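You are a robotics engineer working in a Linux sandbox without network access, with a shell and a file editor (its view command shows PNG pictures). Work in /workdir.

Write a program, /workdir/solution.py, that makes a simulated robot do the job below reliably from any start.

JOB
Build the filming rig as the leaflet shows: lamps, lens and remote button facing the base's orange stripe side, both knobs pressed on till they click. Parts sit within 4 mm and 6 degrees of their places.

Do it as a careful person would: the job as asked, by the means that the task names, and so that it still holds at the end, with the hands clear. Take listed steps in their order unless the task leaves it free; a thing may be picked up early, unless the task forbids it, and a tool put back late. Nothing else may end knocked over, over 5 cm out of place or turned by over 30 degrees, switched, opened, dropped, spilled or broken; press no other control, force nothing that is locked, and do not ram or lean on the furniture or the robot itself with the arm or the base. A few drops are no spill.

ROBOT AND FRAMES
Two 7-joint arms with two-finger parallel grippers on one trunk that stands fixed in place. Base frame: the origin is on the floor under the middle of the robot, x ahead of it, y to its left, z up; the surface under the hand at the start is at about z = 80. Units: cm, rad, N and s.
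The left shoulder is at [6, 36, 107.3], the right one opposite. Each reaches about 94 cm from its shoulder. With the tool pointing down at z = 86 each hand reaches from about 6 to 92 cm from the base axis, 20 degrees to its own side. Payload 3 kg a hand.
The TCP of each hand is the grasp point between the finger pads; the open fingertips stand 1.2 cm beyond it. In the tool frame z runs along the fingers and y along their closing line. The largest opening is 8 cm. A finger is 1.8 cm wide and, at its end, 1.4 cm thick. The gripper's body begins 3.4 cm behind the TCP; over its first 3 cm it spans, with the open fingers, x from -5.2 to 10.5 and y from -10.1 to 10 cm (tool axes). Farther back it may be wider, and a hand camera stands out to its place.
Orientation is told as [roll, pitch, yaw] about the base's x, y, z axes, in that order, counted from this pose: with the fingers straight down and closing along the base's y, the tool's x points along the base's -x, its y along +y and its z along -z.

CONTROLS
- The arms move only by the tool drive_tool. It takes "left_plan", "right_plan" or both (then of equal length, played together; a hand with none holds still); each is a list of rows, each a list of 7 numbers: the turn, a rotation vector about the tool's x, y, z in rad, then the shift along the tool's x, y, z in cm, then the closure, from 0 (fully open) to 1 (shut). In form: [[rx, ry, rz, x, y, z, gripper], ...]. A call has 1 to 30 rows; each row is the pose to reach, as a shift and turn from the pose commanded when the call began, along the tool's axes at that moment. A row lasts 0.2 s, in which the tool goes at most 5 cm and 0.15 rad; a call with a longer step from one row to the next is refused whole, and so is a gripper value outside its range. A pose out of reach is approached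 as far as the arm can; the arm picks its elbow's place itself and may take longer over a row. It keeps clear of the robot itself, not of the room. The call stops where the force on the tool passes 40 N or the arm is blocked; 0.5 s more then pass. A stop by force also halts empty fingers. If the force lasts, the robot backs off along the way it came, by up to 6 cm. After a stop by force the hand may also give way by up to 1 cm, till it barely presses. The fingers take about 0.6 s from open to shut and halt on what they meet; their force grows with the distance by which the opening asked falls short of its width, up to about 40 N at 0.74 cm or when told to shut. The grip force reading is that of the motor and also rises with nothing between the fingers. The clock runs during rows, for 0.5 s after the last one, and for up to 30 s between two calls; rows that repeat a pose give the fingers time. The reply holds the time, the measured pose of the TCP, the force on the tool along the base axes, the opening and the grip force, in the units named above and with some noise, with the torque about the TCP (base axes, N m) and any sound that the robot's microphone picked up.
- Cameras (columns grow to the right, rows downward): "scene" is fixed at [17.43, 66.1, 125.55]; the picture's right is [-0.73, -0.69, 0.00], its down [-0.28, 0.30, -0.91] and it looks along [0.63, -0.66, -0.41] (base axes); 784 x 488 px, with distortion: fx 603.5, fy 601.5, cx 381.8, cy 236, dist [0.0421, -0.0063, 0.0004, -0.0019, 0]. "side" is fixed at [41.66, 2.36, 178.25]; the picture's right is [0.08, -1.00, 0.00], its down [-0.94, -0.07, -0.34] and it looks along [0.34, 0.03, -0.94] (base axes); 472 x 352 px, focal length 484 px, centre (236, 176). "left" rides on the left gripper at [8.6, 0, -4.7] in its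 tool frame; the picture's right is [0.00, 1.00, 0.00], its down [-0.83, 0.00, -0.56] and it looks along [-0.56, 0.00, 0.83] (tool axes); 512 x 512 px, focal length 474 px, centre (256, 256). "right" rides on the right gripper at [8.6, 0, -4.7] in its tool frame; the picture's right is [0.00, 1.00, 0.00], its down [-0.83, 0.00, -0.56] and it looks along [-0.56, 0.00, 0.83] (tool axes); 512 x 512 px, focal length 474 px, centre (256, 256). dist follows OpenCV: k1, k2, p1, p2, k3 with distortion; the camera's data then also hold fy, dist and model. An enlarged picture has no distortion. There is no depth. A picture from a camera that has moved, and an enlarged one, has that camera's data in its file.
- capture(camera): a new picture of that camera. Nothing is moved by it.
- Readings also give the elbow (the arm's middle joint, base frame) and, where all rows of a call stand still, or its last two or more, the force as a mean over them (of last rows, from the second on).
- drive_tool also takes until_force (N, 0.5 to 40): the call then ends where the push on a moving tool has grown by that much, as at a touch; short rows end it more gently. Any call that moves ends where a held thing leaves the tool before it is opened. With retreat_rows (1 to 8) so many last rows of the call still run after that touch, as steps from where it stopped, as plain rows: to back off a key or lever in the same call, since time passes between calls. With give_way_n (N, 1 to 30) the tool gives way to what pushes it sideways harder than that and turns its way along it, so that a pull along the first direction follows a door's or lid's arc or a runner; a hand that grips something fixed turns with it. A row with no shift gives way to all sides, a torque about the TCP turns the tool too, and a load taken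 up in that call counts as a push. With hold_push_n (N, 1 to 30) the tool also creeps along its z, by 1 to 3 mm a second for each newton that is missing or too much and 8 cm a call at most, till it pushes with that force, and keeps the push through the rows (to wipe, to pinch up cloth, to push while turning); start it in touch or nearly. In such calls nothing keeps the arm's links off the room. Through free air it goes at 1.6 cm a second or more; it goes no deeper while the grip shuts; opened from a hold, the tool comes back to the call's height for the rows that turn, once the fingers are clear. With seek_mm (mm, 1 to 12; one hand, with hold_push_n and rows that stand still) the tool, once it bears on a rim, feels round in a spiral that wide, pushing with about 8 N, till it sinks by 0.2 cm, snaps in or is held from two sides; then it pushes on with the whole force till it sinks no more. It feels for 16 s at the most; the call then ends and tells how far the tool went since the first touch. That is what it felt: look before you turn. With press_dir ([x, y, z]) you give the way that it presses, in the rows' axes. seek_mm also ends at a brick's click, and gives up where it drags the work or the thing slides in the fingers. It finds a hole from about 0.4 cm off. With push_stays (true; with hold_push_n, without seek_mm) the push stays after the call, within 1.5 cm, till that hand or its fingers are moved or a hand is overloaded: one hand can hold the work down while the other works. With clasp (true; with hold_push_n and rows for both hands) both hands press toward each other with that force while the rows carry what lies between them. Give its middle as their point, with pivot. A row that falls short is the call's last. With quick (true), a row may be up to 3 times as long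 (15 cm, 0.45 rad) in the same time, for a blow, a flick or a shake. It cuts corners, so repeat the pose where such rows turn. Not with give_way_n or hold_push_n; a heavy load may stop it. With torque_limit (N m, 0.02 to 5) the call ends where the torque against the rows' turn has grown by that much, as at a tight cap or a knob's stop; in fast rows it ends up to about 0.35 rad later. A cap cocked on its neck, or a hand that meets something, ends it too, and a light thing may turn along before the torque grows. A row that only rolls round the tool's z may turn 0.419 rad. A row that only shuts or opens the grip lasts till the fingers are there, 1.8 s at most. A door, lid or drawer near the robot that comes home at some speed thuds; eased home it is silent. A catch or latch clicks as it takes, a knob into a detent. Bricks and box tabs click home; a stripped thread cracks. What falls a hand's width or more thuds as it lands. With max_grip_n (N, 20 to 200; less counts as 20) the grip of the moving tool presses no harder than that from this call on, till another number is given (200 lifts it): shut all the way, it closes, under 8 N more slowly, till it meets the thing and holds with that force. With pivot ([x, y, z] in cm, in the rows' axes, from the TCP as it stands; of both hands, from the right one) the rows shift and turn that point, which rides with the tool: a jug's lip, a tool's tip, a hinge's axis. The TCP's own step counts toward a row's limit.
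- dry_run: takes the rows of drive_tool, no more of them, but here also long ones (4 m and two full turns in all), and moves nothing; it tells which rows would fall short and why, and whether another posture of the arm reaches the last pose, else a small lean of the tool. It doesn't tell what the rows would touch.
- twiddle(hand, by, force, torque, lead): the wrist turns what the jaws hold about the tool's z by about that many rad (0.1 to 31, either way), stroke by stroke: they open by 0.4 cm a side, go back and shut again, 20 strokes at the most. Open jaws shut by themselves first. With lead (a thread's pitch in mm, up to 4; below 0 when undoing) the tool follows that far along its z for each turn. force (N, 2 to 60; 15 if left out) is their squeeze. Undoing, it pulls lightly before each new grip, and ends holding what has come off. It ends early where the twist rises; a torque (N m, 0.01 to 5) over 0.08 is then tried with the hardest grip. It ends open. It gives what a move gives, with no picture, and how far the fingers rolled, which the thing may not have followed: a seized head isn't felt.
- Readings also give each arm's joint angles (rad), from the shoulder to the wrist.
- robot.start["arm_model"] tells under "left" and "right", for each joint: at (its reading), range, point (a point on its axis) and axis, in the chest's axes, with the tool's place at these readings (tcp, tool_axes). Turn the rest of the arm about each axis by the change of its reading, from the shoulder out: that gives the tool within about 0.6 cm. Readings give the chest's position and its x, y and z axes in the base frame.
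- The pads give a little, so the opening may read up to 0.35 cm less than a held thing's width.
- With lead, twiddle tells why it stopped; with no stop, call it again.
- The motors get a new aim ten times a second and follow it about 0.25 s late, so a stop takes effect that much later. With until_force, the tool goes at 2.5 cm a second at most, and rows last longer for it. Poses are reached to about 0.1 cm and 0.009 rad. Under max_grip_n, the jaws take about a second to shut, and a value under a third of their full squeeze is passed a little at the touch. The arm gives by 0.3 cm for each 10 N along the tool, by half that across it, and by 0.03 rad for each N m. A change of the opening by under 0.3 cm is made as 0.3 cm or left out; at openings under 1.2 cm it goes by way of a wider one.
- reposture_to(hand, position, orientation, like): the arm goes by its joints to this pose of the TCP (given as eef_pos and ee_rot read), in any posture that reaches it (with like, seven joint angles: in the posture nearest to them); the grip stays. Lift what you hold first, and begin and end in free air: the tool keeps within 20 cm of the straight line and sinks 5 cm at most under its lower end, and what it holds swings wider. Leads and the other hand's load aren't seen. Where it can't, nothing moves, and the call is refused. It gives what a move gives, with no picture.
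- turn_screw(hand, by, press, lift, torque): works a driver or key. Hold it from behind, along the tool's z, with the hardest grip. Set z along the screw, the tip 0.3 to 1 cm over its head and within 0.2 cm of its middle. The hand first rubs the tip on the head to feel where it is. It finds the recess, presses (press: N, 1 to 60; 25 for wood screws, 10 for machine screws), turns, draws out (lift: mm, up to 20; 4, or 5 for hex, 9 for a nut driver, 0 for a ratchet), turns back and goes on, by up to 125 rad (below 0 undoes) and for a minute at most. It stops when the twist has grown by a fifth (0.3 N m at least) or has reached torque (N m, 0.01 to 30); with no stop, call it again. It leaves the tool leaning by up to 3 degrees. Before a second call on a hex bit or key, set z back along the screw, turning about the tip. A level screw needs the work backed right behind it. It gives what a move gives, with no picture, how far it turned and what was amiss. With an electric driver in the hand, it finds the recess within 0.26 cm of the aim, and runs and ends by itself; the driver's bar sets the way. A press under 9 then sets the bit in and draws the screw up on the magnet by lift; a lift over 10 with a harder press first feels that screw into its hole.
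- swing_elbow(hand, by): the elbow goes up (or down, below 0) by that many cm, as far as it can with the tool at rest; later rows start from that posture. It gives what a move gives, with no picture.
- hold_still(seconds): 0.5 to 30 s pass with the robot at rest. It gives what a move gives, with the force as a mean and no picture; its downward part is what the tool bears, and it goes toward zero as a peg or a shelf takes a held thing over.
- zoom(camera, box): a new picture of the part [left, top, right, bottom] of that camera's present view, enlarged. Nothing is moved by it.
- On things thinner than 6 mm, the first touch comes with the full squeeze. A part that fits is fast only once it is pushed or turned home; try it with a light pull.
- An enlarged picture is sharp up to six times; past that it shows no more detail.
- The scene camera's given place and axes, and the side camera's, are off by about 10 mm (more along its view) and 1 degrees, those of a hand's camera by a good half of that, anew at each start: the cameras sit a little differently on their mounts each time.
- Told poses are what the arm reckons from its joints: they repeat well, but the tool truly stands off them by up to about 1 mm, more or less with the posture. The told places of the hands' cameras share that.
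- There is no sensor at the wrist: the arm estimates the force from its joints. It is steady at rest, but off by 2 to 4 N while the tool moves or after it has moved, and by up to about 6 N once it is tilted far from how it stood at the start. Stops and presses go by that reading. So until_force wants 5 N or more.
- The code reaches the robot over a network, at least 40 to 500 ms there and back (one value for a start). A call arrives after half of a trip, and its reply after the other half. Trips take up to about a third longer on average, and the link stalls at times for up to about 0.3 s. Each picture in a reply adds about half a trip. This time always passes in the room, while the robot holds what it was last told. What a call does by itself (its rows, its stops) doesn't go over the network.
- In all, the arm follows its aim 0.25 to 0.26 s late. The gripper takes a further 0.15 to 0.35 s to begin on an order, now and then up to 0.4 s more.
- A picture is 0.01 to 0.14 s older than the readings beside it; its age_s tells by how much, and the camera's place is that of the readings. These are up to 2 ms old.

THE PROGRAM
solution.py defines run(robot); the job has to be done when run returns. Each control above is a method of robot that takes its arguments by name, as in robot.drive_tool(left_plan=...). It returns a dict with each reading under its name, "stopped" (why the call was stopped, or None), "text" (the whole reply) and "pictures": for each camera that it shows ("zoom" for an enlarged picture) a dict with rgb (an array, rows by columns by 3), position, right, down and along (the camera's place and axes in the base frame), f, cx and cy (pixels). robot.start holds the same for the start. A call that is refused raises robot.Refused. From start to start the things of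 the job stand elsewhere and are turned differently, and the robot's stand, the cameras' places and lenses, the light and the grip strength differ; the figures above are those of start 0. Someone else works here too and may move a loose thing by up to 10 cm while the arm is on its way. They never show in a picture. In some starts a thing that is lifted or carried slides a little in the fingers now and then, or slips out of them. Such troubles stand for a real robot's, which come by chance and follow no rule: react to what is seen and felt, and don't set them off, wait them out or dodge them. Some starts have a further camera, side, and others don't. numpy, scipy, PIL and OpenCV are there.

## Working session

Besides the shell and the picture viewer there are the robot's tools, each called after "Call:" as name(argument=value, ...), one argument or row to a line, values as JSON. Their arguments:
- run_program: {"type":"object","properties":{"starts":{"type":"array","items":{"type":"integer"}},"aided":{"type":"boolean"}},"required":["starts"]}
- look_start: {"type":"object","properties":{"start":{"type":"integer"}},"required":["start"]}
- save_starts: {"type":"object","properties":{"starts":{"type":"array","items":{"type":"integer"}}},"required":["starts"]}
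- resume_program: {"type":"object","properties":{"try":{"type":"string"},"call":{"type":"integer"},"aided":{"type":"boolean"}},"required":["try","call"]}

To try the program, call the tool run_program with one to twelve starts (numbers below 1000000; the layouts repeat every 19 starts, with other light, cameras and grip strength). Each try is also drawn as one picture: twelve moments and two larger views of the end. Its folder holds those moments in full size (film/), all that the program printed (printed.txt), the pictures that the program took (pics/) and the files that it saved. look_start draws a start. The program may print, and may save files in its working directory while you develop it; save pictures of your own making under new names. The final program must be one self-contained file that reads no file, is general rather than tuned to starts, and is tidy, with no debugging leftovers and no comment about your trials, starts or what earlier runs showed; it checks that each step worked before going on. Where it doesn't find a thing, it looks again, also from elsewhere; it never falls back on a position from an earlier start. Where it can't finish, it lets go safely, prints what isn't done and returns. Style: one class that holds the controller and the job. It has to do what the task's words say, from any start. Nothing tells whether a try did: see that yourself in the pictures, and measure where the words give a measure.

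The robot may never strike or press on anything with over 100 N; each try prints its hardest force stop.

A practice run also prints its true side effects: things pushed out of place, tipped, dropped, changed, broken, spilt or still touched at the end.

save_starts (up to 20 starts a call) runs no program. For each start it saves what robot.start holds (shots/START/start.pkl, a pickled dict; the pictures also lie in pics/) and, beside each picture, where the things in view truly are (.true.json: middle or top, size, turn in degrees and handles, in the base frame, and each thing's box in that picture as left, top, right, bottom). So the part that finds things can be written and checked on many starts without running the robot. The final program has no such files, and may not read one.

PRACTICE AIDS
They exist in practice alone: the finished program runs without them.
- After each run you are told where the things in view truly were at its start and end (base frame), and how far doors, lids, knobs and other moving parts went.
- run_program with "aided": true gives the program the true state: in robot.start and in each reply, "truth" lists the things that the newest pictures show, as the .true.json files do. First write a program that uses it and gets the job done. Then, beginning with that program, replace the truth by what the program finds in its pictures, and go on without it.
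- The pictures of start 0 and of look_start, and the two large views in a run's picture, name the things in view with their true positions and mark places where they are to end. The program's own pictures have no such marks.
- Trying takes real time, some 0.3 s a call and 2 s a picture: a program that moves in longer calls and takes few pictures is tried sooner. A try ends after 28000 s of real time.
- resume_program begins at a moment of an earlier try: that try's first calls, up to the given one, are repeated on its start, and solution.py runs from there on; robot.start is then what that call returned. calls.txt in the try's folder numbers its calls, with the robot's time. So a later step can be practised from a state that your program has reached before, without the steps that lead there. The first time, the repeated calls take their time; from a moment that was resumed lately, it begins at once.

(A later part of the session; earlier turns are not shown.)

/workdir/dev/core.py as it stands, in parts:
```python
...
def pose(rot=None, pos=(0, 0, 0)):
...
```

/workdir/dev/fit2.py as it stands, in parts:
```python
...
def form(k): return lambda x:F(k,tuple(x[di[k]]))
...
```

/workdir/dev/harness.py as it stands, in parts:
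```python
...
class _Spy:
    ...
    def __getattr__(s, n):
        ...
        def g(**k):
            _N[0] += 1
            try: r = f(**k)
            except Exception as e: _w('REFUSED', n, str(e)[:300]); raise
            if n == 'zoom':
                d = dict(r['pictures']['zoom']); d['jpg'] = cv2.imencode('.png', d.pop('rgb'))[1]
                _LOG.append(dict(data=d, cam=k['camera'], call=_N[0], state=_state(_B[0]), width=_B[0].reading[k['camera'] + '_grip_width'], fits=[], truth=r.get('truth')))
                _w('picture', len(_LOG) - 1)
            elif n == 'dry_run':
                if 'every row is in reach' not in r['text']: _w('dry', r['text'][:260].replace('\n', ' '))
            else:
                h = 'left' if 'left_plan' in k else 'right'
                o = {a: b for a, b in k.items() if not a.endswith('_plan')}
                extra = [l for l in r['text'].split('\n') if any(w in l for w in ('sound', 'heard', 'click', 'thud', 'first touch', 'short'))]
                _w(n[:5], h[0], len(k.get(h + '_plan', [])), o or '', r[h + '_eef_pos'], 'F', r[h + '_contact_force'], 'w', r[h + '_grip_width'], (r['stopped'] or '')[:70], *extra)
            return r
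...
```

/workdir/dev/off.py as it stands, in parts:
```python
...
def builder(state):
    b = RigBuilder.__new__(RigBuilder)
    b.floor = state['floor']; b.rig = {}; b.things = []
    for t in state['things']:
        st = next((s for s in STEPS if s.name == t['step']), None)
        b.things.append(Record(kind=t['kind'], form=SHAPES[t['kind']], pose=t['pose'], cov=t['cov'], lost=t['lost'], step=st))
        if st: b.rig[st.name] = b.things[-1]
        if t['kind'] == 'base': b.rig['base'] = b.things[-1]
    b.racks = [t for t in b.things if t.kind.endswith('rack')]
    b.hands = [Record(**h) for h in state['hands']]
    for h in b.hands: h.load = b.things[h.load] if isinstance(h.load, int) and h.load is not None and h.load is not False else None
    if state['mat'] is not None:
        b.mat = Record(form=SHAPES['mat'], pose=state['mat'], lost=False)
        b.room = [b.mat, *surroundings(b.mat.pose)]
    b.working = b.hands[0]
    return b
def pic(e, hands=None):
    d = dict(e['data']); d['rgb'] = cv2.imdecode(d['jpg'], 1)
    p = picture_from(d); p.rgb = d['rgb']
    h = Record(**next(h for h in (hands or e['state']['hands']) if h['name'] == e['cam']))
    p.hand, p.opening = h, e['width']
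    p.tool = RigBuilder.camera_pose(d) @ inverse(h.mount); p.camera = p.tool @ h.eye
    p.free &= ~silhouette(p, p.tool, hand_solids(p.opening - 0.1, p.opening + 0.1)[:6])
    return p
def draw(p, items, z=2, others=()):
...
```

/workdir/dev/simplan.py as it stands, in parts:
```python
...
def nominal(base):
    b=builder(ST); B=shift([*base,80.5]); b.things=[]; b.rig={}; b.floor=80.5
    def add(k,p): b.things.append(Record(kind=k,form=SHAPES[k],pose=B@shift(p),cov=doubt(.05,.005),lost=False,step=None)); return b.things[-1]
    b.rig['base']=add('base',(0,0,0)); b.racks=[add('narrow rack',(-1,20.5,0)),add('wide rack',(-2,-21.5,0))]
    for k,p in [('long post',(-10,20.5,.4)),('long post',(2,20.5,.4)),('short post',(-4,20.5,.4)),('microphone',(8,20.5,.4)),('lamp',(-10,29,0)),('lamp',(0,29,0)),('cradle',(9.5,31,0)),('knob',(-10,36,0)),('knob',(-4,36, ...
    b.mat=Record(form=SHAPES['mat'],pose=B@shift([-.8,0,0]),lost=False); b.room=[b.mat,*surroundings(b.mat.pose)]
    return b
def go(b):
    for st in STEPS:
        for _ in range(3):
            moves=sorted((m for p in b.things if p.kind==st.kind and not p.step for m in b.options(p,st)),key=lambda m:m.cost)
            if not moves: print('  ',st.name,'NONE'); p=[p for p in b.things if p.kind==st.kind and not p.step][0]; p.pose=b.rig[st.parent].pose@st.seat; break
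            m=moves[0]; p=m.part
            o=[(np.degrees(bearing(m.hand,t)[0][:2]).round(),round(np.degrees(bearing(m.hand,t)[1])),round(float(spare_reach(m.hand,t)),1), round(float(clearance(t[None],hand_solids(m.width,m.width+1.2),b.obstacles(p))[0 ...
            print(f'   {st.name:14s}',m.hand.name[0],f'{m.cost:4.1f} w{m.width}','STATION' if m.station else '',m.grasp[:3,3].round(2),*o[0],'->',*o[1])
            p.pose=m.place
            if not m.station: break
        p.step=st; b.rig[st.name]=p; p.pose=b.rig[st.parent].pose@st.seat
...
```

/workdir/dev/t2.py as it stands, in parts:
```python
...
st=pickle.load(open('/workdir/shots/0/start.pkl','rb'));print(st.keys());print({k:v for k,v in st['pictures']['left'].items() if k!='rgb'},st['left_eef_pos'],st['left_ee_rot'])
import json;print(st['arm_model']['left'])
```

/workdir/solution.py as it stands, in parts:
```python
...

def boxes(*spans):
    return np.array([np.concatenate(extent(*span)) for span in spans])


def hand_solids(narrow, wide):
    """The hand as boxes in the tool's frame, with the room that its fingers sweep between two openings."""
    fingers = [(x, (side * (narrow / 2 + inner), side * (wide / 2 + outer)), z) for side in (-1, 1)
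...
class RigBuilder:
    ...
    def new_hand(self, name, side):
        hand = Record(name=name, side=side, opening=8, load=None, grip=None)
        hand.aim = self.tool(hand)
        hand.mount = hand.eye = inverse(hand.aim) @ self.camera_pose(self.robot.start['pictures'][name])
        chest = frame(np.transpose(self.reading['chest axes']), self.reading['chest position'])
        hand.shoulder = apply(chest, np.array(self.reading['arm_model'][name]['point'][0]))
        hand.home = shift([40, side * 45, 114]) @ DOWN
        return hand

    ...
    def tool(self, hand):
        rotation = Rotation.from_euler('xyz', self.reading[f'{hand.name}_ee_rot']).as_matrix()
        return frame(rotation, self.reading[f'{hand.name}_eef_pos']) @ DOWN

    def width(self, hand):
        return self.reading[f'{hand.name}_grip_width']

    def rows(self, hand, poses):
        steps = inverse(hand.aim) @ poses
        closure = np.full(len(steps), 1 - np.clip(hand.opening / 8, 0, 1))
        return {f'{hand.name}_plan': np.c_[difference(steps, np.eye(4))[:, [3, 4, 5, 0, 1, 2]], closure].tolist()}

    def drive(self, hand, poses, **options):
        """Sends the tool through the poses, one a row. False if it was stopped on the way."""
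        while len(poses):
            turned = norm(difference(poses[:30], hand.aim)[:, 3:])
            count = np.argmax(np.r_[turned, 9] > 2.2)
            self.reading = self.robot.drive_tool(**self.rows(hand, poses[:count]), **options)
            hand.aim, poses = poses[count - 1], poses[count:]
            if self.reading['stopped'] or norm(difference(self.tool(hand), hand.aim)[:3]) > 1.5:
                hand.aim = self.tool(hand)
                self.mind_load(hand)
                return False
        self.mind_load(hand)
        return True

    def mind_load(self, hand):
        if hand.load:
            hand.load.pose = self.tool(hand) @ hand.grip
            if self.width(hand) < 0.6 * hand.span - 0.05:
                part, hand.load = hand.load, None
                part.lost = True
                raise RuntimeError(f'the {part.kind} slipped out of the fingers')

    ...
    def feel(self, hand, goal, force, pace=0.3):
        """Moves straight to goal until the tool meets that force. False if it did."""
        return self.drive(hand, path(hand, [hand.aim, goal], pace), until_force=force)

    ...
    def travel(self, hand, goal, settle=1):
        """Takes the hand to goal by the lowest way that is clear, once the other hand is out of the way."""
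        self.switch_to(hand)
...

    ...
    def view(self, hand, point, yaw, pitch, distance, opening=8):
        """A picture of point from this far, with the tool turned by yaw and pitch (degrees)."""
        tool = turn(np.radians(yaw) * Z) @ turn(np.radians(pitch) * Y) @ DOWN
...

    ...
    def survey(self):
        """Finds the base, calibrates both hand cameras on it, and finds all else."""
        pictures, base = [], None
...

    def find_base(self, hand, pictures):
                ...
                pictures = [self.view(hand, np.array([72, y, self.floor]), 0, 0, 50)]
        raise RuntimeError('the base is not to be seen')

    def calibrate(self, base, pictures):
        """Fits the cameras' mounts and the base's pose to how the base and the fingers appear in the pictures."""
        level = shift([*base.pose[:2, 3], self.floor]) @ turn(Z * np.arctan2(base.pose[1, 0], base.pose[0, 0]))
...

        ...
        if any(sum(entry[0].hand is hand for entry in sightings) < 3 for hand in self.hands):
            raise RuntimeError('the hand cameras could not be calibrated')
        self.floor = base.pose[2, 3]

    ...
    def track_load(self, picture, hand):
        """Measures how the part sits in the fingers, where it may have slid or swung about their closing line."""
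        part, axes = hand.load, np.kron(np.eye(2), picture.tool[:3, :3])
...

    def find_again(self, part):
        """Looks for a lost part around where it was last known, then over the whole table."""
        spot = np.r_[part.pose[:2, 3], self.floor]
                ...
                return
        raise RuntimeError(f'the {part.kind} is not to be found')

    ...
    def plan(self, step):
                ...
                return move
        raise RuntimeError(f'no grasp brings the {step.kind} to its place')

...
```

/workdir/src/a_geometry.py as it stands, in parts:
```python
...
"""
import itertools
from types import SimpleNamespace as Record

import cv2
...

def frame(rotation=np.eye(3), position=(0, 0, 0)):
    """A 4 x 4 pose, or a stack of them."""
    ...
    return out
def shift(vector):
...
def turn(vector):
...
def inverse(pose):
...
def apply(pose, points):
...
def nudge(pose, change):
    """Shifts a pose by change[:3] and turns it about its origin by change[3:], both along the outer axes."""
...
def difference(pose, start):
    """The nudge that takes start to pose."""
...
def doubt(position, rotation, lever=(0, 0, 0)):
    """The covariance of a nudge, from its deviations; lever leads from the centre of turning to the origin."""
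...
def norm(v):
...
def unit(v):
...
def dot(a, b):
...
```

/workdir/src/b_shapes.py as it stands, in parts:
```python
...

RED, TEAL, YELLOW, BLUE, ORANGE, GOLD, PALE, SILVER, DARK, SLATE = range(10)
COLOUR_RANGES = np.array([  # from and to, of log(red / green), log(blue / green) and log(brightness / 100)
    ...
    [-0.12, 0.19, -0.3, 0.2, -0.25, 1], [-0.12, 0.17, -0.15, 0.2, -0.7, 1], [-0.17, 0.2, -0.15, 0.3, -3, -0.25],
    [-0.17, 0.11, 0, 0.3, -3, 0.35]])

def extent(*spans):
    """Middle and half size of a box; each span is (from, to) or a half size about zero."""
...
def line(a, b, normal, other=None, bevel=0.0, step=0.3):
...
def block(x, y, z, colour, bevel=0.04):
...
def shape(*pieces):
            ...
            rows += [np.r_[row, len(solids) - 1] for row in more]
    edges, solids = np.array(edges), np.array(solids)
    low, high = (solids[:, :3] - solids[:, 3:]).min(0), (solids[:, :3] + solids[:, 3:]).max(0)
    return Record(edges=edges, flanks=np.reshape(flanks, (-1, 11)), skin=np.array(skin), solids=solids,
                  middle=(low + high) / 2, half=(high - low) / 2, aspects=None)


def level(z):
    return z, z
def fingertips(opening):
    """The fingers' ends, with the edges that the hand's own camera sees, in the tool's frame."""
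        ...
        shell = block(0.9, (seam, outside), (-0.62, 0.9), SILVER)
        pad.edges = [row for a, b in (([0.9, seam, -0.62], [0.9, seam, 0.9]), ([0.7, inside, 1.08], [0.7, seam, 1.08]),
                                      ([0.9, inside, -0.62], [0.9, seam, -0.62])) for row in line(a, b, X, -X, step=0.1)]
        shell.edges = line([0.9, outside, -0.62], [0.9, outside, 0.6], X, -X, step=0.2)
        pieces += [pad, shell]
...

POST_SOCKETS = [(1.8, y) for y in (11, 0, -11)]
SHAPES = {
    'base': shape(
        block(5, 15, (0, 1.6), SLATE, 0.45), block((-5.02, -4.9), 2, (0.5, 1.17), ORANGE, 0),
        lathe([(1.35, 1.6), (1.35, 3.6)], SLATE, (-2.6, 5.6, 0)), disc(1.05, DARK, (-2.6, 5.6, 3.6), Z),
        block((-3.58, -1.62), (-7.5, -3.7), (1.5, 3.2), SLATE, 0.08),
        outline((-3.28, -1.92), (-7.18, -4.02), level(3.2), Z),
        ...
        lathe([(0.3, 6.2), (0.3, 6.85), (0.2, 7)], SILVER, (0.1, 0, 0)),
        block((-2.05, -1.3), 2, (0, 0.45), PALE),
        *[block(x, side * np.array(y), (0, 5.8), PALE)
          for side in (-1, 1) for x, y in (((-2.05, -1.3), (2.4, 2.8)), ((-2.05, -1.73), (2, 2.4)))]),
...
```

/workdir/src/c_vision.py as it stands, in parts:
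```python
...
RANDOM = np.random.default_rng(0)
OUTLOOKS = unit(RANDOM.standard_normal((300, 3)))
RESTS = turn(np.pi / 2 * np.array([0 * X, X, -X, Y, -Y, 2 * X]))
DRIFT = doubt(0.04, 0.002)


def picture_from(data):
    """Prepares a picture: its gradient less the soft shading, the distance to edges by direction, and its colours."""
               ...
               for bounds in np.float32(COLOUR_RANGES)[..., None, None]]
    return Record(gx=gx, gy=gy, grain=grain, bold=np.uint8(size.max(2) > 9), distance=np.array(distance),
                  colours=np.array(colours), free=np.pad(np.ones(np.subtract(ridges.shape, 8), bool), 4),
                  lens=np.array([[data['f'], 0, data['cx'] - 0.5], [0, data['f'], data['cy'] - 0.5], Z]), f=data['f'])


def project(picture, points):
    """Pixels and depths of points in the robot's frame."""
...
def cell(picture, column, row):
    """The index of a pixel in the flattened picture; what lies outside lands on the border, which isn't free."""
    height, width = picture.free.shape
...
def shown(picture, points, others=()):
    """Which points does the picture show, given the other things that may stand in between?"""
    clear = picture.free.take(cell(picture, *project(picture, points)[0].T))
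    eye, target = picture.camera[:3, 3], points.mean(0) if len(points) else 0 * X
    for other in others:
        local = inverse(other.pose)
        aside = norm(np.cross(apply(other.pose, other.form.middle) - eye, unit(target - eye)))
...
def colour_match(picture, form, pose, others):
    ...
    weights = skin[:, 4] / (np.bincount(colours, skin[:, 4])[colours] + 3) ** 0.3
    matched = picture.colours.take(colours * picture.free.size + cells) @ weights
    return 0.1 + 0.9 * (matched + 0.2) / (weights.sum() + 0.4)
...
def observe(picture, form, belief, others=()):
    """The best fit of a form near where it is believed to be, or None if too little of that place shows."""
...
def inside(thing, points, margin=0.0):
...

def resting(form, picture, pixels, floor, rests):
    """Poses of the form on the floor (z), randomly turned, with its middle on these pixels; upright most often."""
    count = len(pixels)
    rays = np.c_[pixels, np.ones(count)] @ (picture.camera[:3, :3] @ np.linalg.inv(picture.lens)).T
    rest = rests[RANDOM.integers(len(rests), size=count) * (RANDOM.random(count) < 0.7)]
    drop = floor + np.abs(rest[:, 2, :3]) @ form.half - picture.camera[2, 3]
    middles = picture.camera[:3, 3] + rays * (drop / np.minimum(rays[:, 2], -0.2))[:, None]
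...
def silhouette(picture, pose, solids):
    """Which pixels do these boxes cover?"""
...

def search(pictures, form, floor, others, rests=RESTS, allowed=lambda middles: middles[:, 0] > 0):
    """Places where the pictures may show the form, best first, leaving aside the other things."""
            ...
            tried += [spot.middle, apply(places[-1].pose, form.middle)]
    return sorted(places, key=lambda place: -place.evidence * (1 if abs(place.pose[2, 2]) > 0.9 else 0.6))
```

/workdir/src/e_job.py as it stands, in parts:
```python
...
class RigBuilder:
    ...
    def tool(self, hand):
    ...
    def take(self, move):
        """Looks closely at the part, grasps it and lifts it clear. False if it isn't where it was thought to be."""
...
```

View /workdir/v/a.png

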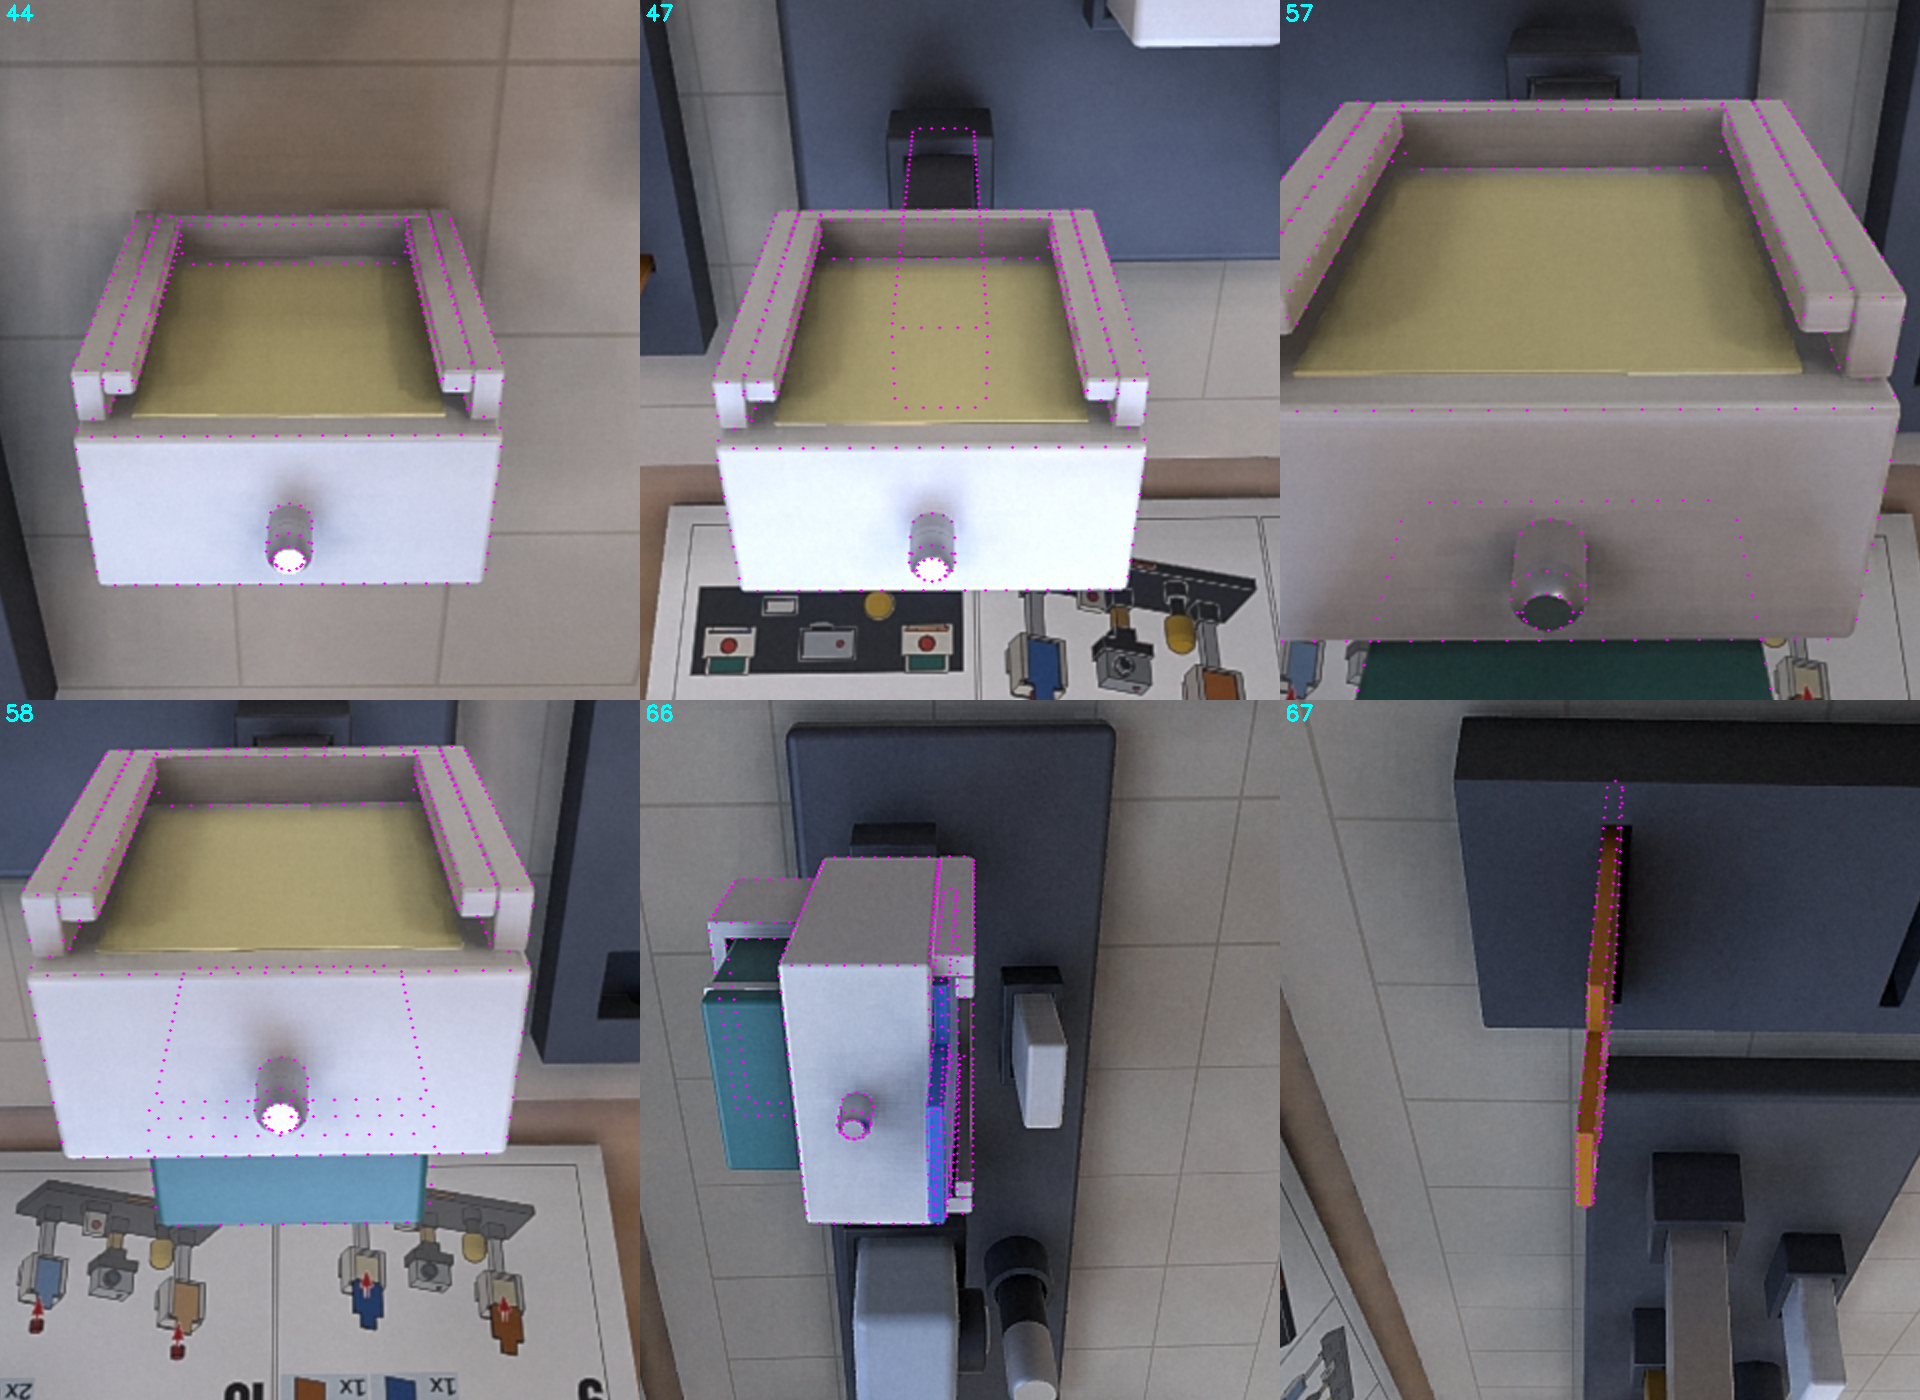

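```bash
cd /workdir; cp -r src dev/src_v1; python3 - <<'E'
p='src/b_shapes.py'; s=open(p).read()
s=s.replace("RED, TEAL, YELLOW, BLUE, ORANGE, GOLD, PALE, SILVER, DARK, SLATE = range(10)","RED, TEAL, YELLOW, BLUE, ORANGE, GOLD, PALE, SILVER, DARK, SLATE, CREAM = range(11)")
s=s.replace("[-0.17, 0.11, 0, 0.3, -3, 0.35]])","[-0.17, 0.11, 0, 0.3, -3, 0.35], [-0.05, 0.22, -0.75, -0.22, -0.5, 1]])")
s=s.replace("""        block((-2.05, -1.3), 2, (0, 0.45), PALE),
""","""        block((-2.05, -1.3), 2, (0, 0.37), PALE), block((-1.34, -1.25), 2.1, (0.8, 5.75), CREAM, 0),
""")
s=s.replace("""        pad.edges = [row for a, b in (([0.9, seam, -0.62], [0.9, seam, 0.9]), ([0.7, inside, 1.08], [0.7, seam, 1.08]),
                                      ([0.9, inside, -0.62], [0.9, seam, -0.62])) for row in line(a, b, X, -X, step=0.1)]
""","""        ends = (([0.9, seam, -0.62], [0.9, seam, 0.9]), ([0.7, inside, 1.08], [0.7, seam, 1.08]),
                ([0.9, inside, -0.62], [0.9, seam, -0.62]))
        pad.edges = [row for a, b in ends for row in line(a, b, X, -X, step=0.1)]
""")
s=s.replace("""def level(z):""","""def boxes(*spans):
    \"\"\"A form that is only ever kept clear of.\"\"\"
    return bounded(np.array([np.concatenate(extent(*span)) for span in spans]))


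def level(z):""")
s=s.replace("""    edges, solids = np.array(edges), np.array(solids)
    low, high = (solids[:, :3] - solids[:, 3:]).min(0), (solids[:, :3] + solids[:, 3:]).max(0)
    return Record(edges=edges, flanks=np.reshape(flanks, (-1, 11)), skin=np.array(skin), solids=solids,
                  middle=(low + high) / 2, half=(high - low) / 2, aspects=None)
""","""    return bounded(np.array(solids), edges=np.array(edges), flanks=np.reshape(flanks, (-1, 11)), skin=np.array(skin),
                   aspects=None)


def bounded(solids, **more):
    low, high = (solids[:, :3] - solids[:, 3:]).min(0), (solids[:, :3] + solids[:, 3:]).max(0)
    return Record(solids=solids, middle=(low + high) / 2, half=(high - low) / 2, **more)
""")
s=s.replace("""POST_SOCKETS =""","""def finger_boxes(narrow, wide):
    \"\"\"The room that the fingers sweep between two openings, in the tool's frame.\"\"\"
    return [(x, (side * (narrow / 2 + inner), side * (wide / 2 + outer)), z) for side in (-1, 1)
            for x, inner, outer, z in ((0.9, 0, 1.45, (-0.65, 0.9)), (0.7, 0, 1.45, (0.9, 1.15)),
                                       (1.05, 0.6, 2.6, (-3.4, -0.65)))]


def hand_form(narrow, wide):
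    \"\"\"The fingers, the gripper's body, its socket, the camera with its stalk, and the wrist.\"\"\"
    return boxes(*finger_boxes(narrow, wide), (2.3, 10.1, (-5, -3.4)), (3.2, 10.1, (-10, -5)),
                 ((-5.2, 0), 1.8, (-8.4, -4.4)), ((7.3, 11), 1.7, (-8.2, -4.2)), ((3, 9), 1, (-10, -6)),
                 (5.5, 5.5, (-15, -10)), (7, 7, (-27, -15)))


POST_SOCKETS =""")
open(p,'w').write(s)

p='src/c_vision.py'; s=open(p).read()
s=s.replace("""    return Record(gx=gx, gy=gy, grain=grain, bold=np.uint8(size.max(2) > 9), distance=np.array(distance),
                  colours=np.array(colours), free=np.pad(np.ones(np.subtract(ridges.shape, 8), bool), 4),
                  lens=np.array([[data['f'], 0, data['cx'] - 0.5], [0, data['f'], data['cy'] - 0.5], Z]), f=data['f'])
""","""    framed = np.pad(np.ones(np.subtract(ridges.shape, 8), bool), 4)
    return Record(gx=gx, gy=gy, grain=grain, bold=np.uint8(size.max(2) > 9), distance=np.array(distance),
                  colours=np.array(colours), glare=0.7 * (soft.max(2) > 215), framed=framed, free=framed, fingers=[],
                  lens=np.array([[data['f'], 0, data['cx'] - 0.5], [0, data['f'], data['cy'] - 0.5], Z]), f=data['f'])
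""")
s=s.replace("""what lies outside lands on the border, which isn't free.""","""what lies outside lands on the border, out of the frame.""")
s=s.replace("clear = picture.free.take(cell(picture, *project(picture, points)[0].T))","clear = picture.framed.take(cell(picture, *project(picture, points)[0].T))")
s=s.replace("""    for other in others:
        local = inverse(other.pose)""","""    for other in (*picture.fingers, *others):
        local = inverse(other.pose)""")
s=s.replace("matched = picture.colours.take(colours * picture.free.size + cells) @ weights","matched = np.maximum(picture.colours.take(colours * picture.free.size + cells), picture.glare.take(cells)) @ weights")
s=s.replace('''def resting(form, picture, pixels, floor, rests):
    """Poses of the form on the floor (z), randomly turned, with its middle on these pixels; upright most often."""
    count = len(pixels)
    rays = np.c_[pixels, np.ones(count)] @ (picture.camera[:3, :3] @ np.linalg.inv(picture.lens)).T
    rest = rests[RANDOM.integers(len(rests), size=count) * (RANDOM.random(count) < 0.7)]
''','''def resting(form, picture, pixels, floor, rests):
    """Poses of the form in one of the rests on the floor (z), randomly turned, with its middle on these pixels."""
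    count = len(pixels)
    rays = np.c_[pixels, np.ones(count)] @ (picture.camera[:3, :3] @ np.linalg.inv(picture.lens)).T
    rest = rests[RANDOM.integers(len(rests), size=count)]
''')
s=s.replace("""RESTS = turn(np.pi / 2 * np.array([0 * X, X, -X, Y, -Y, 2 * X]))
""","""RESTS = turn(np.pi / 2 * np.array([0 * X, X, -X, Y, -Y, 2 * X]))
UPRIGHT, FLAT, ASKEW = RESTS[:1], RESTS[[0, 0, *range(6)]], frame(Rotation.random(500, 0).as_matrix())
""")
s=s.replace("def search(pictures, form, floor, others, rests=RESTS, allowed","def search(pictures, form, floor, others, rests, allowed")
open(p,'w').write(s)
E
cat > src/d_plan.py <<'E'
# ---------------------------------------------------------------- the parts' handling and the leaflet's steps

def handling(turns, *grips, racked=False, either_end=False, squeeze=None):
    """turns: in how many yaws the part is the same. A grip is (closing axis, width, offsets across, heights)."""
    return Record(turns=turns, grips=grips, racked=racked, either_end=either_end, squeeze=squeeze)


ROUND = 12
FILTER = handling(2, (X, 0.3, (0, 0.8, -0.8), (7.9, 7.5)), (Y, 2.4, (0, 0.3, -0.3, 1.13, -1.13), (7.2, 7.5, 6.8)),
                  racked=True)
PARTS = {
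    'battery': handling(2, (Y, 3.8, (0.35, -0.35, 0.7, -0.7), (4.3, 4.6)), (X, 1.6, (0,), (4.2,))),
    'knob': handling(ROUND, (Y, 1.8, (0, 0.62, -0.62), (1.45, 1.7, 0.9))),
    'windshield': handling(ROUND, (Y, 3.4, (0,), (2.3,)), squeeze=0.4),
    'blue filter': FILTER,
    'orange filter': FILTER,
    'lamp': handling(1, (Y, 5.6, (0,), (5,)), (X, 2.6, (0, 1.2, -1.2), (5, 5.8))),
    'cradle': handling(2, (Y, 6.2, (0,), (3, 3.4, 3.8)), (X, 3.6, (0, 1.5, -1.5), (3, 3.4, 3.8))),
    'camera': handling(1, (Y, 5.38, (0, 0.3, -0.3), (3.4,)), (X, 2.78, (-1.55,), (3.7,))),
    'long post': handling(4, (Y, 1.58, (0, 0.7, -0.7), (9.3,)), racked=True, either_end=True),
    'short post': handling(4, (Y, 1.58, (0, 0.7, -0.7), (5.9, 6.6)), racked=True, either_end=True),
    'remote': handling(1, (Y, 3, (0, 0.88, -0.88), (4.2,)), racked=True),
    'microphone': handling(ROUND, (Y, 1.8, (0, 0.62, -0.62), (5.9,)), racked=True),
}


def joint(name, kind, parent, seat, depth, clicks=False):
    """seat: the part's origin in its parent's frame; depth: how far it slides in."""
    return Record(name=name, kind=kind, parent=parent, seat=shift(seat), depth=depth, clicks=clicks)


STEPS = [
    joint('microphone', 'microphone', 'base', (-2.6, 5.6, 1.6), 2),
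    joint('remote', 'remote', 'base', (-2.6, -5.6, 1.6), 1.6),
    joint('windshield', 'windshield', 'microphone', (0, 0, 4.5), 2.8),
    joint('right post', 'long post', 'base', (1.8, -11, 1.6), 2.4),
    joint('short post', 'short post', 'base', (1.8, 0, 1.6), 2.4),
    joint('left post', 'long post', 'base', (1.8, 11, 1.6), 2.4),
    joint('cradle', 'cradle', 'short post', (0, 0, 5.2), 1.8),
    joint('camera', 'camera', 'cradle', (0, 0, 2.27), 1.23),
    joint('right lamp', 'lamp', 'right post', (0, 0, 8.8), 2.2),
    joint('left lamp', 'lamp', 'left post', (0, 0, 8.8), 2.2),
    joint('right battery', 'battery', 'right lamp', (2.165, 0, 0.4), 2.4),
    joint('left battery', 'battery', 'left lamp', (2.165, 0, 0.4), 2.4),
    joint('orange filter', 'orange filter', 'left lamp', (-1.53, 0, 0.38), 5.8),
    joint('blue filter', 'blue filter', 'right lamp', (-1.53, 0, 0.38), 5.8),
    joint('right knob', 'knob', 'right lamp', (0.1, 0, 6.2), 0.8, clicks=True),
    joint('left knob', 'knob', 'left lamp', (0.1, 0, 6.2), 0.8, clicks=True),
]


# ---------------------------------------------------------------- reach and clearance

DOWN = frame(np.diag([-1, 1, -1]))
LEANS = np.radians([0, 7, 15, 24, 34, 45, 56, 66, 78, 90, 112, 124, 135, 146, 180])
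LEANS = np.r_[LEANS, -LEANS[1:-1]]


def surroundings(mat):
    """The table under the mat, the leaflet that leans behind it, and the wall."""
    return [Record(form=boxes(spans), pose=mat @ pose) for pose, spans in (
        (np.eye(4), (80, 120, (-9, -0.5))), (shift(17 * X) @ turn(0.4 * Y), ((0, 9), 28, (0, 32))),
        (shift(27 * X), ((0, 9), 120, (0, 90))))]


def clearance(poses, form, things, enough=2.5):
    """For each pose of a form, its least gap to the things, up to enough; not above 0 where they collide."""
    def near(offsets, spans):
        return np.nonzero((np.abs(offsets) - spans).max(-1) < enough)

    gaps, rotations, mine = np.full(len(poses), enough), poses[:, :3, :3], form.solids
    centres, spans = apply(poses, mine[:, :3]), mine[:, 3:] @ np.abs(rotations).transpose(0, 2, 1)
    for thing in things:
        theirs, their_axes = thing.form.solids, thing.pose[:3, :3]
        which, box = near(centres - apply(thing.pose, thing.form.middle), spans + np.abs(their_axes) @ thing.form.half)
        offsets = apply(inverse(thing.pose), centres[which, box])[:, None] - theirs[:, :3]
        own = rotations[which].transpose(0, 2, 1) @ their_axes
        pair, other = near(offsets, mine[box, None, 3:] @ np.abs(own) + theirs[:, 3:])
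        own = own[pair]
        axes = np.concatenate([own, 0 * own + np.eye(3), *(unit(np.cross(own, axis)) for axis in (X, Y, Z))], 1)
        apart = (np.abs(axes @ offsets[pair, other, :, None]) - np.abs(axes) @ theirs[other, 3:, None]
                 - np.abs(axes @ own.transpose(0, 2, 1)) @ mine[box[pair], 3:, None])
        np.minimum.at(gaps, which[pair], apart.max((1, 2), initial=-9))
    return gaps


def spare_reach(hand, tools):
    """How much farther the arm could stretch at these poses of the tool."""
    approach = tools[..., :3, 2]
    wrist = tools[..., :3, 3] - 20.7 * approach - hand.shoulder
    return 71.9 - np.hypot(dot(wrist, approach), norm(np.cross(wrist, approach)) - 8.8)


def within_reach(hand, tools, spare=0.8):
    """The poses, drawn toward the shoulder as far as is needed."""
    for _ in range(3):
        inward = unit((hand.shoulder - tools[..., :3, 3]) * [1, 1, 0])
        tools = shift(inward * np.maximum(spare - spare_reach(hand, tools), 0)[..., None]) @ tools
    return tools


def bearing(hand, tools):
    """The tool's lean from straight down (a rotation vector), its yaw, and how far that is from mid wrist range."""
    approach, outward = tools[..., :3, 2], tools[..., :3, 3] - 20.7 * tools[..., :3, 2] - hand.shoulder
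    lean = unit(np.cross(-Z, approach)) * np.arccos(np.clip(-approach[..., 2:], -1, 1))
    upright = turn(-lean) @ tools
    middle = np.arctan2(outward[..., 1], outward[..., 0]) - hand.side * np.pi / 4
    wound = (np.arctan2(-upright[..., 1, 0], -upright[..., 0, 0]) - middle + np.pi) % (2 * np.pi) - np.pi
    return lean, middle + wound, wound


def path(hand, stops, pace=4.6, spin=0.125):
    """Poses from the first stop through the others, pace and spin apart at most, keeping the wrist in its range."""
    lean, yaw, _ = bearing(hand, np.array(stops))
    knots = np.c_[np.array(stops)[:, :3, 3], lean, yaw]
    legs = np.diff(knots, axis=0)
    turns = np.hypot(norm(legs[:, 3:6]), legs[:, 6]) + norm(legs[:, 3:6]) * np.minimum(np.abs(legs[:, 6]), 0.3)
    counts = np.ceil(np.maximum(norm(legs[:, :3]) / pace, turns / spin) + 1e-6).astype(int)
    rows = np.concatenate([np.linspace(a, b, n + 1)[1:] for a, b, n in zip(knots, knots[1:], counts)])
    return shift(rows[:, :3]) @ turn(rows[:, 3:6]) @ turn(np.outer(rows[:, 6], Z)) @ DOWN


def raised(pose, height):
    return shift(height * Z) @ pose


def symmetries(kind):
    yaws = turn(np.outer(np.arange(PARTS[kind].turns) * 2 * np.pi / PARTS[kind].turns, Z))
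    middle = SHAPES[kind].middle
    over = shift(middle) @ turn(np.pi * X) @ shift(-middle)
    return np.r_[yaws, over @ yaws] if PARTS[kind].either_end else yaws


def nearest_alike(kind, pose, wanted):
    """The same part in the same place, its frame turned as near to wanted as its symmetry allows."""
    if PARTS[kind].turns == ROUND:
        across = inverse(pose) @ wanted
        return pose @ turn(Z * np.arctan2(across[1, 0] - across[0, 1], across[0, 0] + across[1, 1]))
    alike = pose @ symmetries(kind)
    return alike[norm(difference(alike, wanted)[:, 3:]).argmin()]


def grasps(kind):
    """The ways to hold a part: for each grip its width, and the tool's poses in the part's frame with their costs."""
    part, ways = Record(form=SHAPES[kind], pose=np.eye(4)), []
    for rank, (axis, width, offsets, heights) in enumerate(PARTS[kind].grips):
        poses, costs = [], []
        for offset, height, lean, closing in itertools.product(offsets, heights, LEANS, (axis, -axis)):
            level = height if abs(lean) < 1.6 else 2 * part.form.middle[2] - height
            poses.append(shift(offset * np.cross(axis, Z) + level * Z) @ turn(lean * axis)
                         @ frame(np.c_[np.cross(Z, closing), closing, -Z]))
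            costs.append(0.4 * rank + 0.6 * abs(offset) + 0.6 * abs(height - heights[0]))
        poses = np.array(poses)
        pads = apply(poses, np.array([[x, 0, z] for x in (-0.5, 0, 0.5) for z in (-0.3, 0.2, 0.7, 1.1)]))
        bearing_on = inside(part, pads + (width / 2 - 0.1) * axis) & inside(part, pads - (width / 2 - 0.1) * axis)
        fits = (clearance(poses, hand_form(width + 0.4, width + 1), [part]) > 0.1) & (bearing_on.sum(1) > 1)
        ways.append(Record(width=width, poses=poses[fits], costs=(costs + 2 / (bearing_on.sum(1) + 0.1))[fits]))
    return ways


def efforts(hands, places, way, wanted, obstacles, rise, lean_cost):
    """The cost, by hand, place and grasp, of holding a part there and of lifting it by rise; infinite if it can't.

    wanted tells, by hand and grasp, which are worth the reckoning.
    """
    chosen = wanted.any(0)
    tools = (places[:, None] @ way.poses[chosen]).reshape(-1, 4, 4)
    costs = np.zeros((len(hands), len(tools)))
    for cost, hand, worth in zip(costs, hands, np.tile(wanted[:, chosen], len(places))):
        spare = np.minimum(spare_reach(hand, tools), spare_reach(hand, raised(tools, rise)))
        lean, _, wound = bearing(hand, tools)
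        cost += (lean_cost * dot(lean, lean) + 0.7 * np.exp(np.minimum(1 - spare, 5)) + (wound / 2.3) ** 8
                 + 0.1 * np.abs(wound - hand.side * np.pi / 4))
        cost[(spare < 0.4) | (norm(lean) > 1.65) | (np.abs(wound) > 2.7) | ~worth] = np.inf
    gaps = np.isfinite(costs).any(0) * 1.5
    for swept in (tools, tools @ shift(-2 * Z), tools @ shift(-4.5 * Z), raised(tools, rise)):
        able = gaps > 0.11
        gaps[able] = np.minimum(gaps[able], clearance(swept[able], hand_form(way.width, way.width + 1.2), obstacles, 1.5))
    totals = np.full((len(hands), len(places), len(chosen)), np.inf)
    costs += np.where(gaps > 0.11, 0.2 / np.maximum(gaps, 0.1), np.inf)
    totals[..., chosen] = costs.reshape(len(hands), len(places), -1)
    return totals


E
```

```text
(no output)
```

```bash
cd /workdir; cat > src/e_job.py <<'E'
# ---------------------------------------------------------------- the robot and the job

class RigBuilder:
    """Drives the arms, keeps the map of where things are, and works through the steps.

    Whatever goes amiss raises RuntimeError; build then looks at how things stand and plans on from there.
    """

    def __init__(self, robot):
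        self.robot, self.reading = robot, robot.start
        self.hands = [self.new_hand('left', 1), self.new_hand('right', -1)]
        self.working = self.hands[1]
        self.things, self.rig, self.racks, self.room = [], {}, [], []
        self.failed_moves, self.mirages = [], []
        self.floor, self.mat, self.clicks = 80.5, None, 0

    # ------------------------------------------------------------ arms

    def new_hand(self, name, side):
        hand = Record(name=name, side=side, opening=8, load=None, grip=None, span=0)
        hand.aim = self.tool(hand)
        hand.mount = hand.eye = inverse(hand.aim) @ self.camera_pose(self.robot.start['pictures'][name])
        chest = frame(np.transpose(self.reading['chest axes']), self.reading['chest position'])
        hand.shoulder = apply(chest, np.array(self.reading['arm_model'][name]['point'][0]))
        hand.home = shift([40, side * 45, 114]) @ DOWN
        return hand

    @staticmethod
    def camera_pose(data):
        axes = Rotation.from_matrix(np.c_[data['right'], data['down'], data['along']])
        return frame(axes.as_matrix(), data['position'])

    def tool(self, hand):
        rotation = Rotation.from_euler('xyz', self.reading[f'{hand.name}_ee_rot']).as_matrix()
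        return frame(rotation, self.reading[f'{hand.name}_eef_pos']) @ DOWN

    def width(self, hand):
        return self.reading[f'{hand.name}_grip_width']

    def rows(self, hand, poses):
        steps = difference(inverse(hand.aim) @ poses, np.eye(4))
        closure = np.full(len(steps), 1 - np.clip(hand.opening / 8, 0, 1))
        return {f'{hand.name}_plan': np.c_[steps[:, 3:], steps[:, :3], closure].tolist()}

    def drive(self, hand, poses, **options):
        """Sends the tool through the poses, one a row. False if it was stopped on the way."""
        arrived = True
        while len(poses) and arrived:
            count = np.argmax(np.r_[norm(difference(poses[:30], hand.aim)[:, 3:]), 9] > 2.2)
            self.reading = self.robot.drive_tool(**self.rows(hand, poses[:count]), **options)
            self.clicks += bool(re.search('heard:.*(snap|click)', self.reading['text']))
            arrived = not self.reading['stopped'] and norm(difference(self.tool(hand), poses[count - 1])[:3]) < 1.5
            hand.aim, poses = poses[count - 1] if arrived else self.tool(hand), poses[count:]
            if hand.load:
                self.mind_load(hand)
        return arrived

    def mind_load(self, hand):
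        part = hand.load
        part.pose = self.tool(hand) @ hand.grip
        if self.width(hand) < 0.6 * hand.span - 0.05 or 'left the tool' in (self.reading['stopped'] or ''):
            hand.load, part.lost = None, True
            raise RuntimeError(f'the {part.kind} slipped out of the fingers')

    def glide(self, hand, *stops, pace=4.6, settle=0):
        poses = path(hand, [hand.aim, *stops], pace)
        if not self.drive(hand, np.array([*poses, *[poses[-1]] * settle])):
            raise RuntimeError(f'the {hand.name} hand was stopped on its way')

    def feel(self, hand, goal, force, pace=0.3):
        """Moves straight to goal until the tool meets that force. False if it did."""
        return self.drive(hand, path(hand, [hand.aim, goal], pace), until_force=force)

    def jaws(self, hand, opening):
        hand.opening = min(opening, 8)
        self.drive(hand, hand.aim[None])

    def known(self, *but):
        return [thing for thing in self.things if not thing.lost and all(thing is not other for other in but)]

    def gaps(self, hand, tools):
        obstacles, width = self.known(hand.load) + self.room, self.width(hand)
        if not hand.load:
            return clearance(tools, hand_form(*sorted([width, hand.opening])), obstacles)
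        return np.minimum(clearance(tools, hand_form(width, width), obstacles),
                          clearance(tools @ hand.grip, hand.load.form, obstacles))

    def switch_to(self, hand):
        if self.working is not hand:
            self.travel(self.working, self.working.home, 0)
            self.working = hand

    def travel(self, hand, goal, settle=2):
        """Takes the hand to goal by the lowest way that is clear, once the other hand is out of the way."""
        self.switch_to(hand)
        ends, routes = np.array([hand.aim, within_reach(hand, goal)]), []
        at_ends = np.minimum(self.gaps(hand, ends) - 0.15, 2)
        for lift in (None, 0, 2, 4, 7, 10, 14, 18):
            over = [] if lift is None else within_reach(hand, raised(ends, ends[:, 2, 3].max() + lift - ends[:, 2, 3]))
            poses = path(hand, [ends[0], *over, ends[1]], 1, 0.06)
            wanted = (at_ends + 0.15 * norm(poses[:, None, :3, 3] - ends[:, :3, 3])).min(1)
            routes.append(((self.gaps(hand, poses) - np.minimum(wanted, 2)).min(), [*over, ends[1]]))
            if routes[-1][0] > 0:
                break
        self.glide(hand, *max(routes, key=lambda route: route[0])[1], settle=settle)

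    def can_follow(self, hand, stops):
        self.switch_to(hand)
        poses = path(hand, [hand.aim, *stops], 60, 0.8)
        return 'every row is in reach' in self.robot.dry_run(**self.rows(hand, poses))['text']

    # ------------------------------------------------------------ looking

    def look(self, hand):
        data = self.robot.zoom(camera=hand.name, box=[0, 0, 512, 512])['pictures']['zoom']
        picture = picture_from(data)
        picture.hand, picture.opening = hand, self.width(hand)
        picture.tool = self.camera_pose(data) @ inverse(hand.mount)
        hand.aim = nudge(hand.aim, 0.5 * difference(picture.tool, hand.aim))
        return self.located(picture)

    @staticmethod
    def located(picture):
        """Gives the picture its camera's place, and marks what the fingers hide."""
        fingers = boxes(*finger_boxes(picture.opening, picture.opening + 0.1))
        picture.camera, picture.fingers = picture.tool @ picture.hand.eye, [Record(form=fingers, pose=picture.tool)]
        picture.free = picture.framed & ~silhouette(picture, picture.tool, fingers.solids)
        return picture

    def view(self, hand, point, yaw, pitch, distance, opening=8):
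        """A picture of point from this far, with the tool turned by yaw and pitch (degrees)."""
        tool = turn(np.radians(yaw) * Z) @ turn(np.radians(pitch) * Y) @ DOWN
        camera = tool @ hand.eye
        hand.opening = opening
        self.travel(hand, shift(point - distance * camera[:3, 2] - camera[:3, 3]) @ tool)
        return self.look(hand)

    def add(self, kind, pose, cov, lost=False):
        self.things.append(Record(kind=kind, form=SHAPES[kind], pose=pose, cov=cov, lost=lost, step=None))
        return self.things[-1]

    def survey(self):
        """Finds the base, calibrates both hand cameras on it, and finds all else."""
        pictures, base = [], None
        for hand in self.hands:
            side = hand.side
            pictures += [self.view(hand, np.array([54, side * y - 3, self.floor]), 0, 8, 48) for y in (33, 6)]
            if not base:
                place = self.find_base(hand, pictures)
                base = self.rig['base'] = self.add('base', place.pose, place.cov)
            for point, yaw, pitch, distance, opening in (((0, 0, 0), 40, -5, 36, 4.5), ((0, 0, 0), -55, 5, 36, 4.5),
                                                         ((-1, 25, 3), -65, 0, 40, 8), ((-1, 27, 3), 35, 0, 40, 8)):
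                point = apply(base.pose, np.multiply(point, [1, side, 1]))
                pictures.append(self.view(hand, point, side * yaw, pitch, distance, opening))
        self.calibrate(base, pictures)
        pictures = [self.located(picture) for picture in pictures]
        self.find_mat(base, pictures)
        pictures = [picture for picture in pictures if picture.opening > 6]
        for kind in ('narrow rack', 'wide rack'):
            places = search(pictures, SHAPES[kind], self.floor, self.things, UPRIGHT, self.in_front)
            self.racks += [self.add(kind, place.pose, place.cov) for place in places[:1] if place.quality > 0.4]
        for step in STEPS:
            self.add(step.kind, base.pose, base.cov, lost=True)
        for kind, part in PARTS.items():
            if part.racked:
                self.pick_out(kind, pictures, 0.38, (0.4, UPRIGHT, self.in_rack))
            self.pick_out(kind, pictures, 0.38, (0, FLAT if kind in ('battery', 'knob') else UPRIGHT, self.in_front))

    def find_base(self, hand, pictures):
        for y in (-10, 15, -30, 35, None):
            places = search(pictures, SHAPES['base'], self.floor, [], UPRIGHT)
            if places and places[0].quality > 0.42:
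                return places[0]
            if y is not None:
                pictures = [self.view(hand, np.array([72, y, self.floor]), 0, 0, 50)]
        raise RuntimeError('the base is not to be seen')

    def calibrate(self, base, pictures):
        """Fits the cameras' mounts and the base's pose to how the base and the fingers appear in the pictures."""
        flat = shift([*base.pose[:2, 3], self.floor]) @ turn(Z * np.arctan2(base.pose[1, 0], base.pose[0, 0]))
        spread = np.array([1, 1, 1, 0.01, 0.01, 0.01] * 2 + [9, 9, 0.5, 0.002, 0.002, 1])
        change = np.zeros(18)

        def strain(change):
            eyes = {hand.name: nudge(hand.mount, part) for hand, part in zip(self.hands, np.split(change, 3))}
            misses = [whiten @ difference(picture.tool @ eyes[picture.hand.name] @ relative,
                                          nudge(flat, change[12:]) if is_base else picture.tool)
                      for picture, is_base, relative, whiten in sightings]
            return np.concatenate([change / spread, *misses])

        for base_doubt, finger_doubt in ((0.9, None), (0.25, 0.35), (0.15, 0.1)):
            sightings = []
            for picture in pictures:
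                picture.camera, picture.free, picture.fingers = picture.tool @ picture.hand.eye, picture.framed, []
                beliefs = [(base.form, base.pose, doubt(base_doubt, 0.015), doubt(0.05, 0.0015))]
                if finger_doubt and picture.opening < 6:
                    beliefs.append((fingertips(picture.opening), picture.tool, doubt(finger_doubt, 0.01),
                                    doubt(0.01, 0.01)))
                for form, pose, cov, noise in beliefs:
                    found = observe(picture, form, Record(pose=pose, cov=cov))
                    if found and found.quality > 0.5 and found.share > 0.4:
                        sightings.append((picture, form is base.form, inverse(picture.camera) @ found.pose,
                                          np.linalg.inv(np.linalg.cholesky(found.cov + noise))))
            change = least_squares(strain, change, x_scale=spread, loss='soft_l1', f_scale=2).x
            for hand, part in zip(self.hands, np.split(change, 3)):
                hand.eye = nudge(hand.mount, part)
            base.pose, base.cov = nudge(flat, change[12:]), doubt(0.04, 0.002)
        if any(sum(entry[0].hand is hand for entry in sightings) < 3 for hand in self.hands):
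            raise RuntimeError('the hand cameras could not be calibrated')
        self.floor = base.pose[2, 3]

    def find_mat(self, base, pictures):
        mat = self.mat = Record(form=SHAPES['mat'], pose=base.pose, cov=doubt((1.5, 1.5, 0.01), (0.001, 0.001, 0.02)))
        for picture in pictures:
            found = fit(picture, mat.form, mat.pose, mat, [base], (1.5, 0.8, 0.4, 0.2))
            if found:
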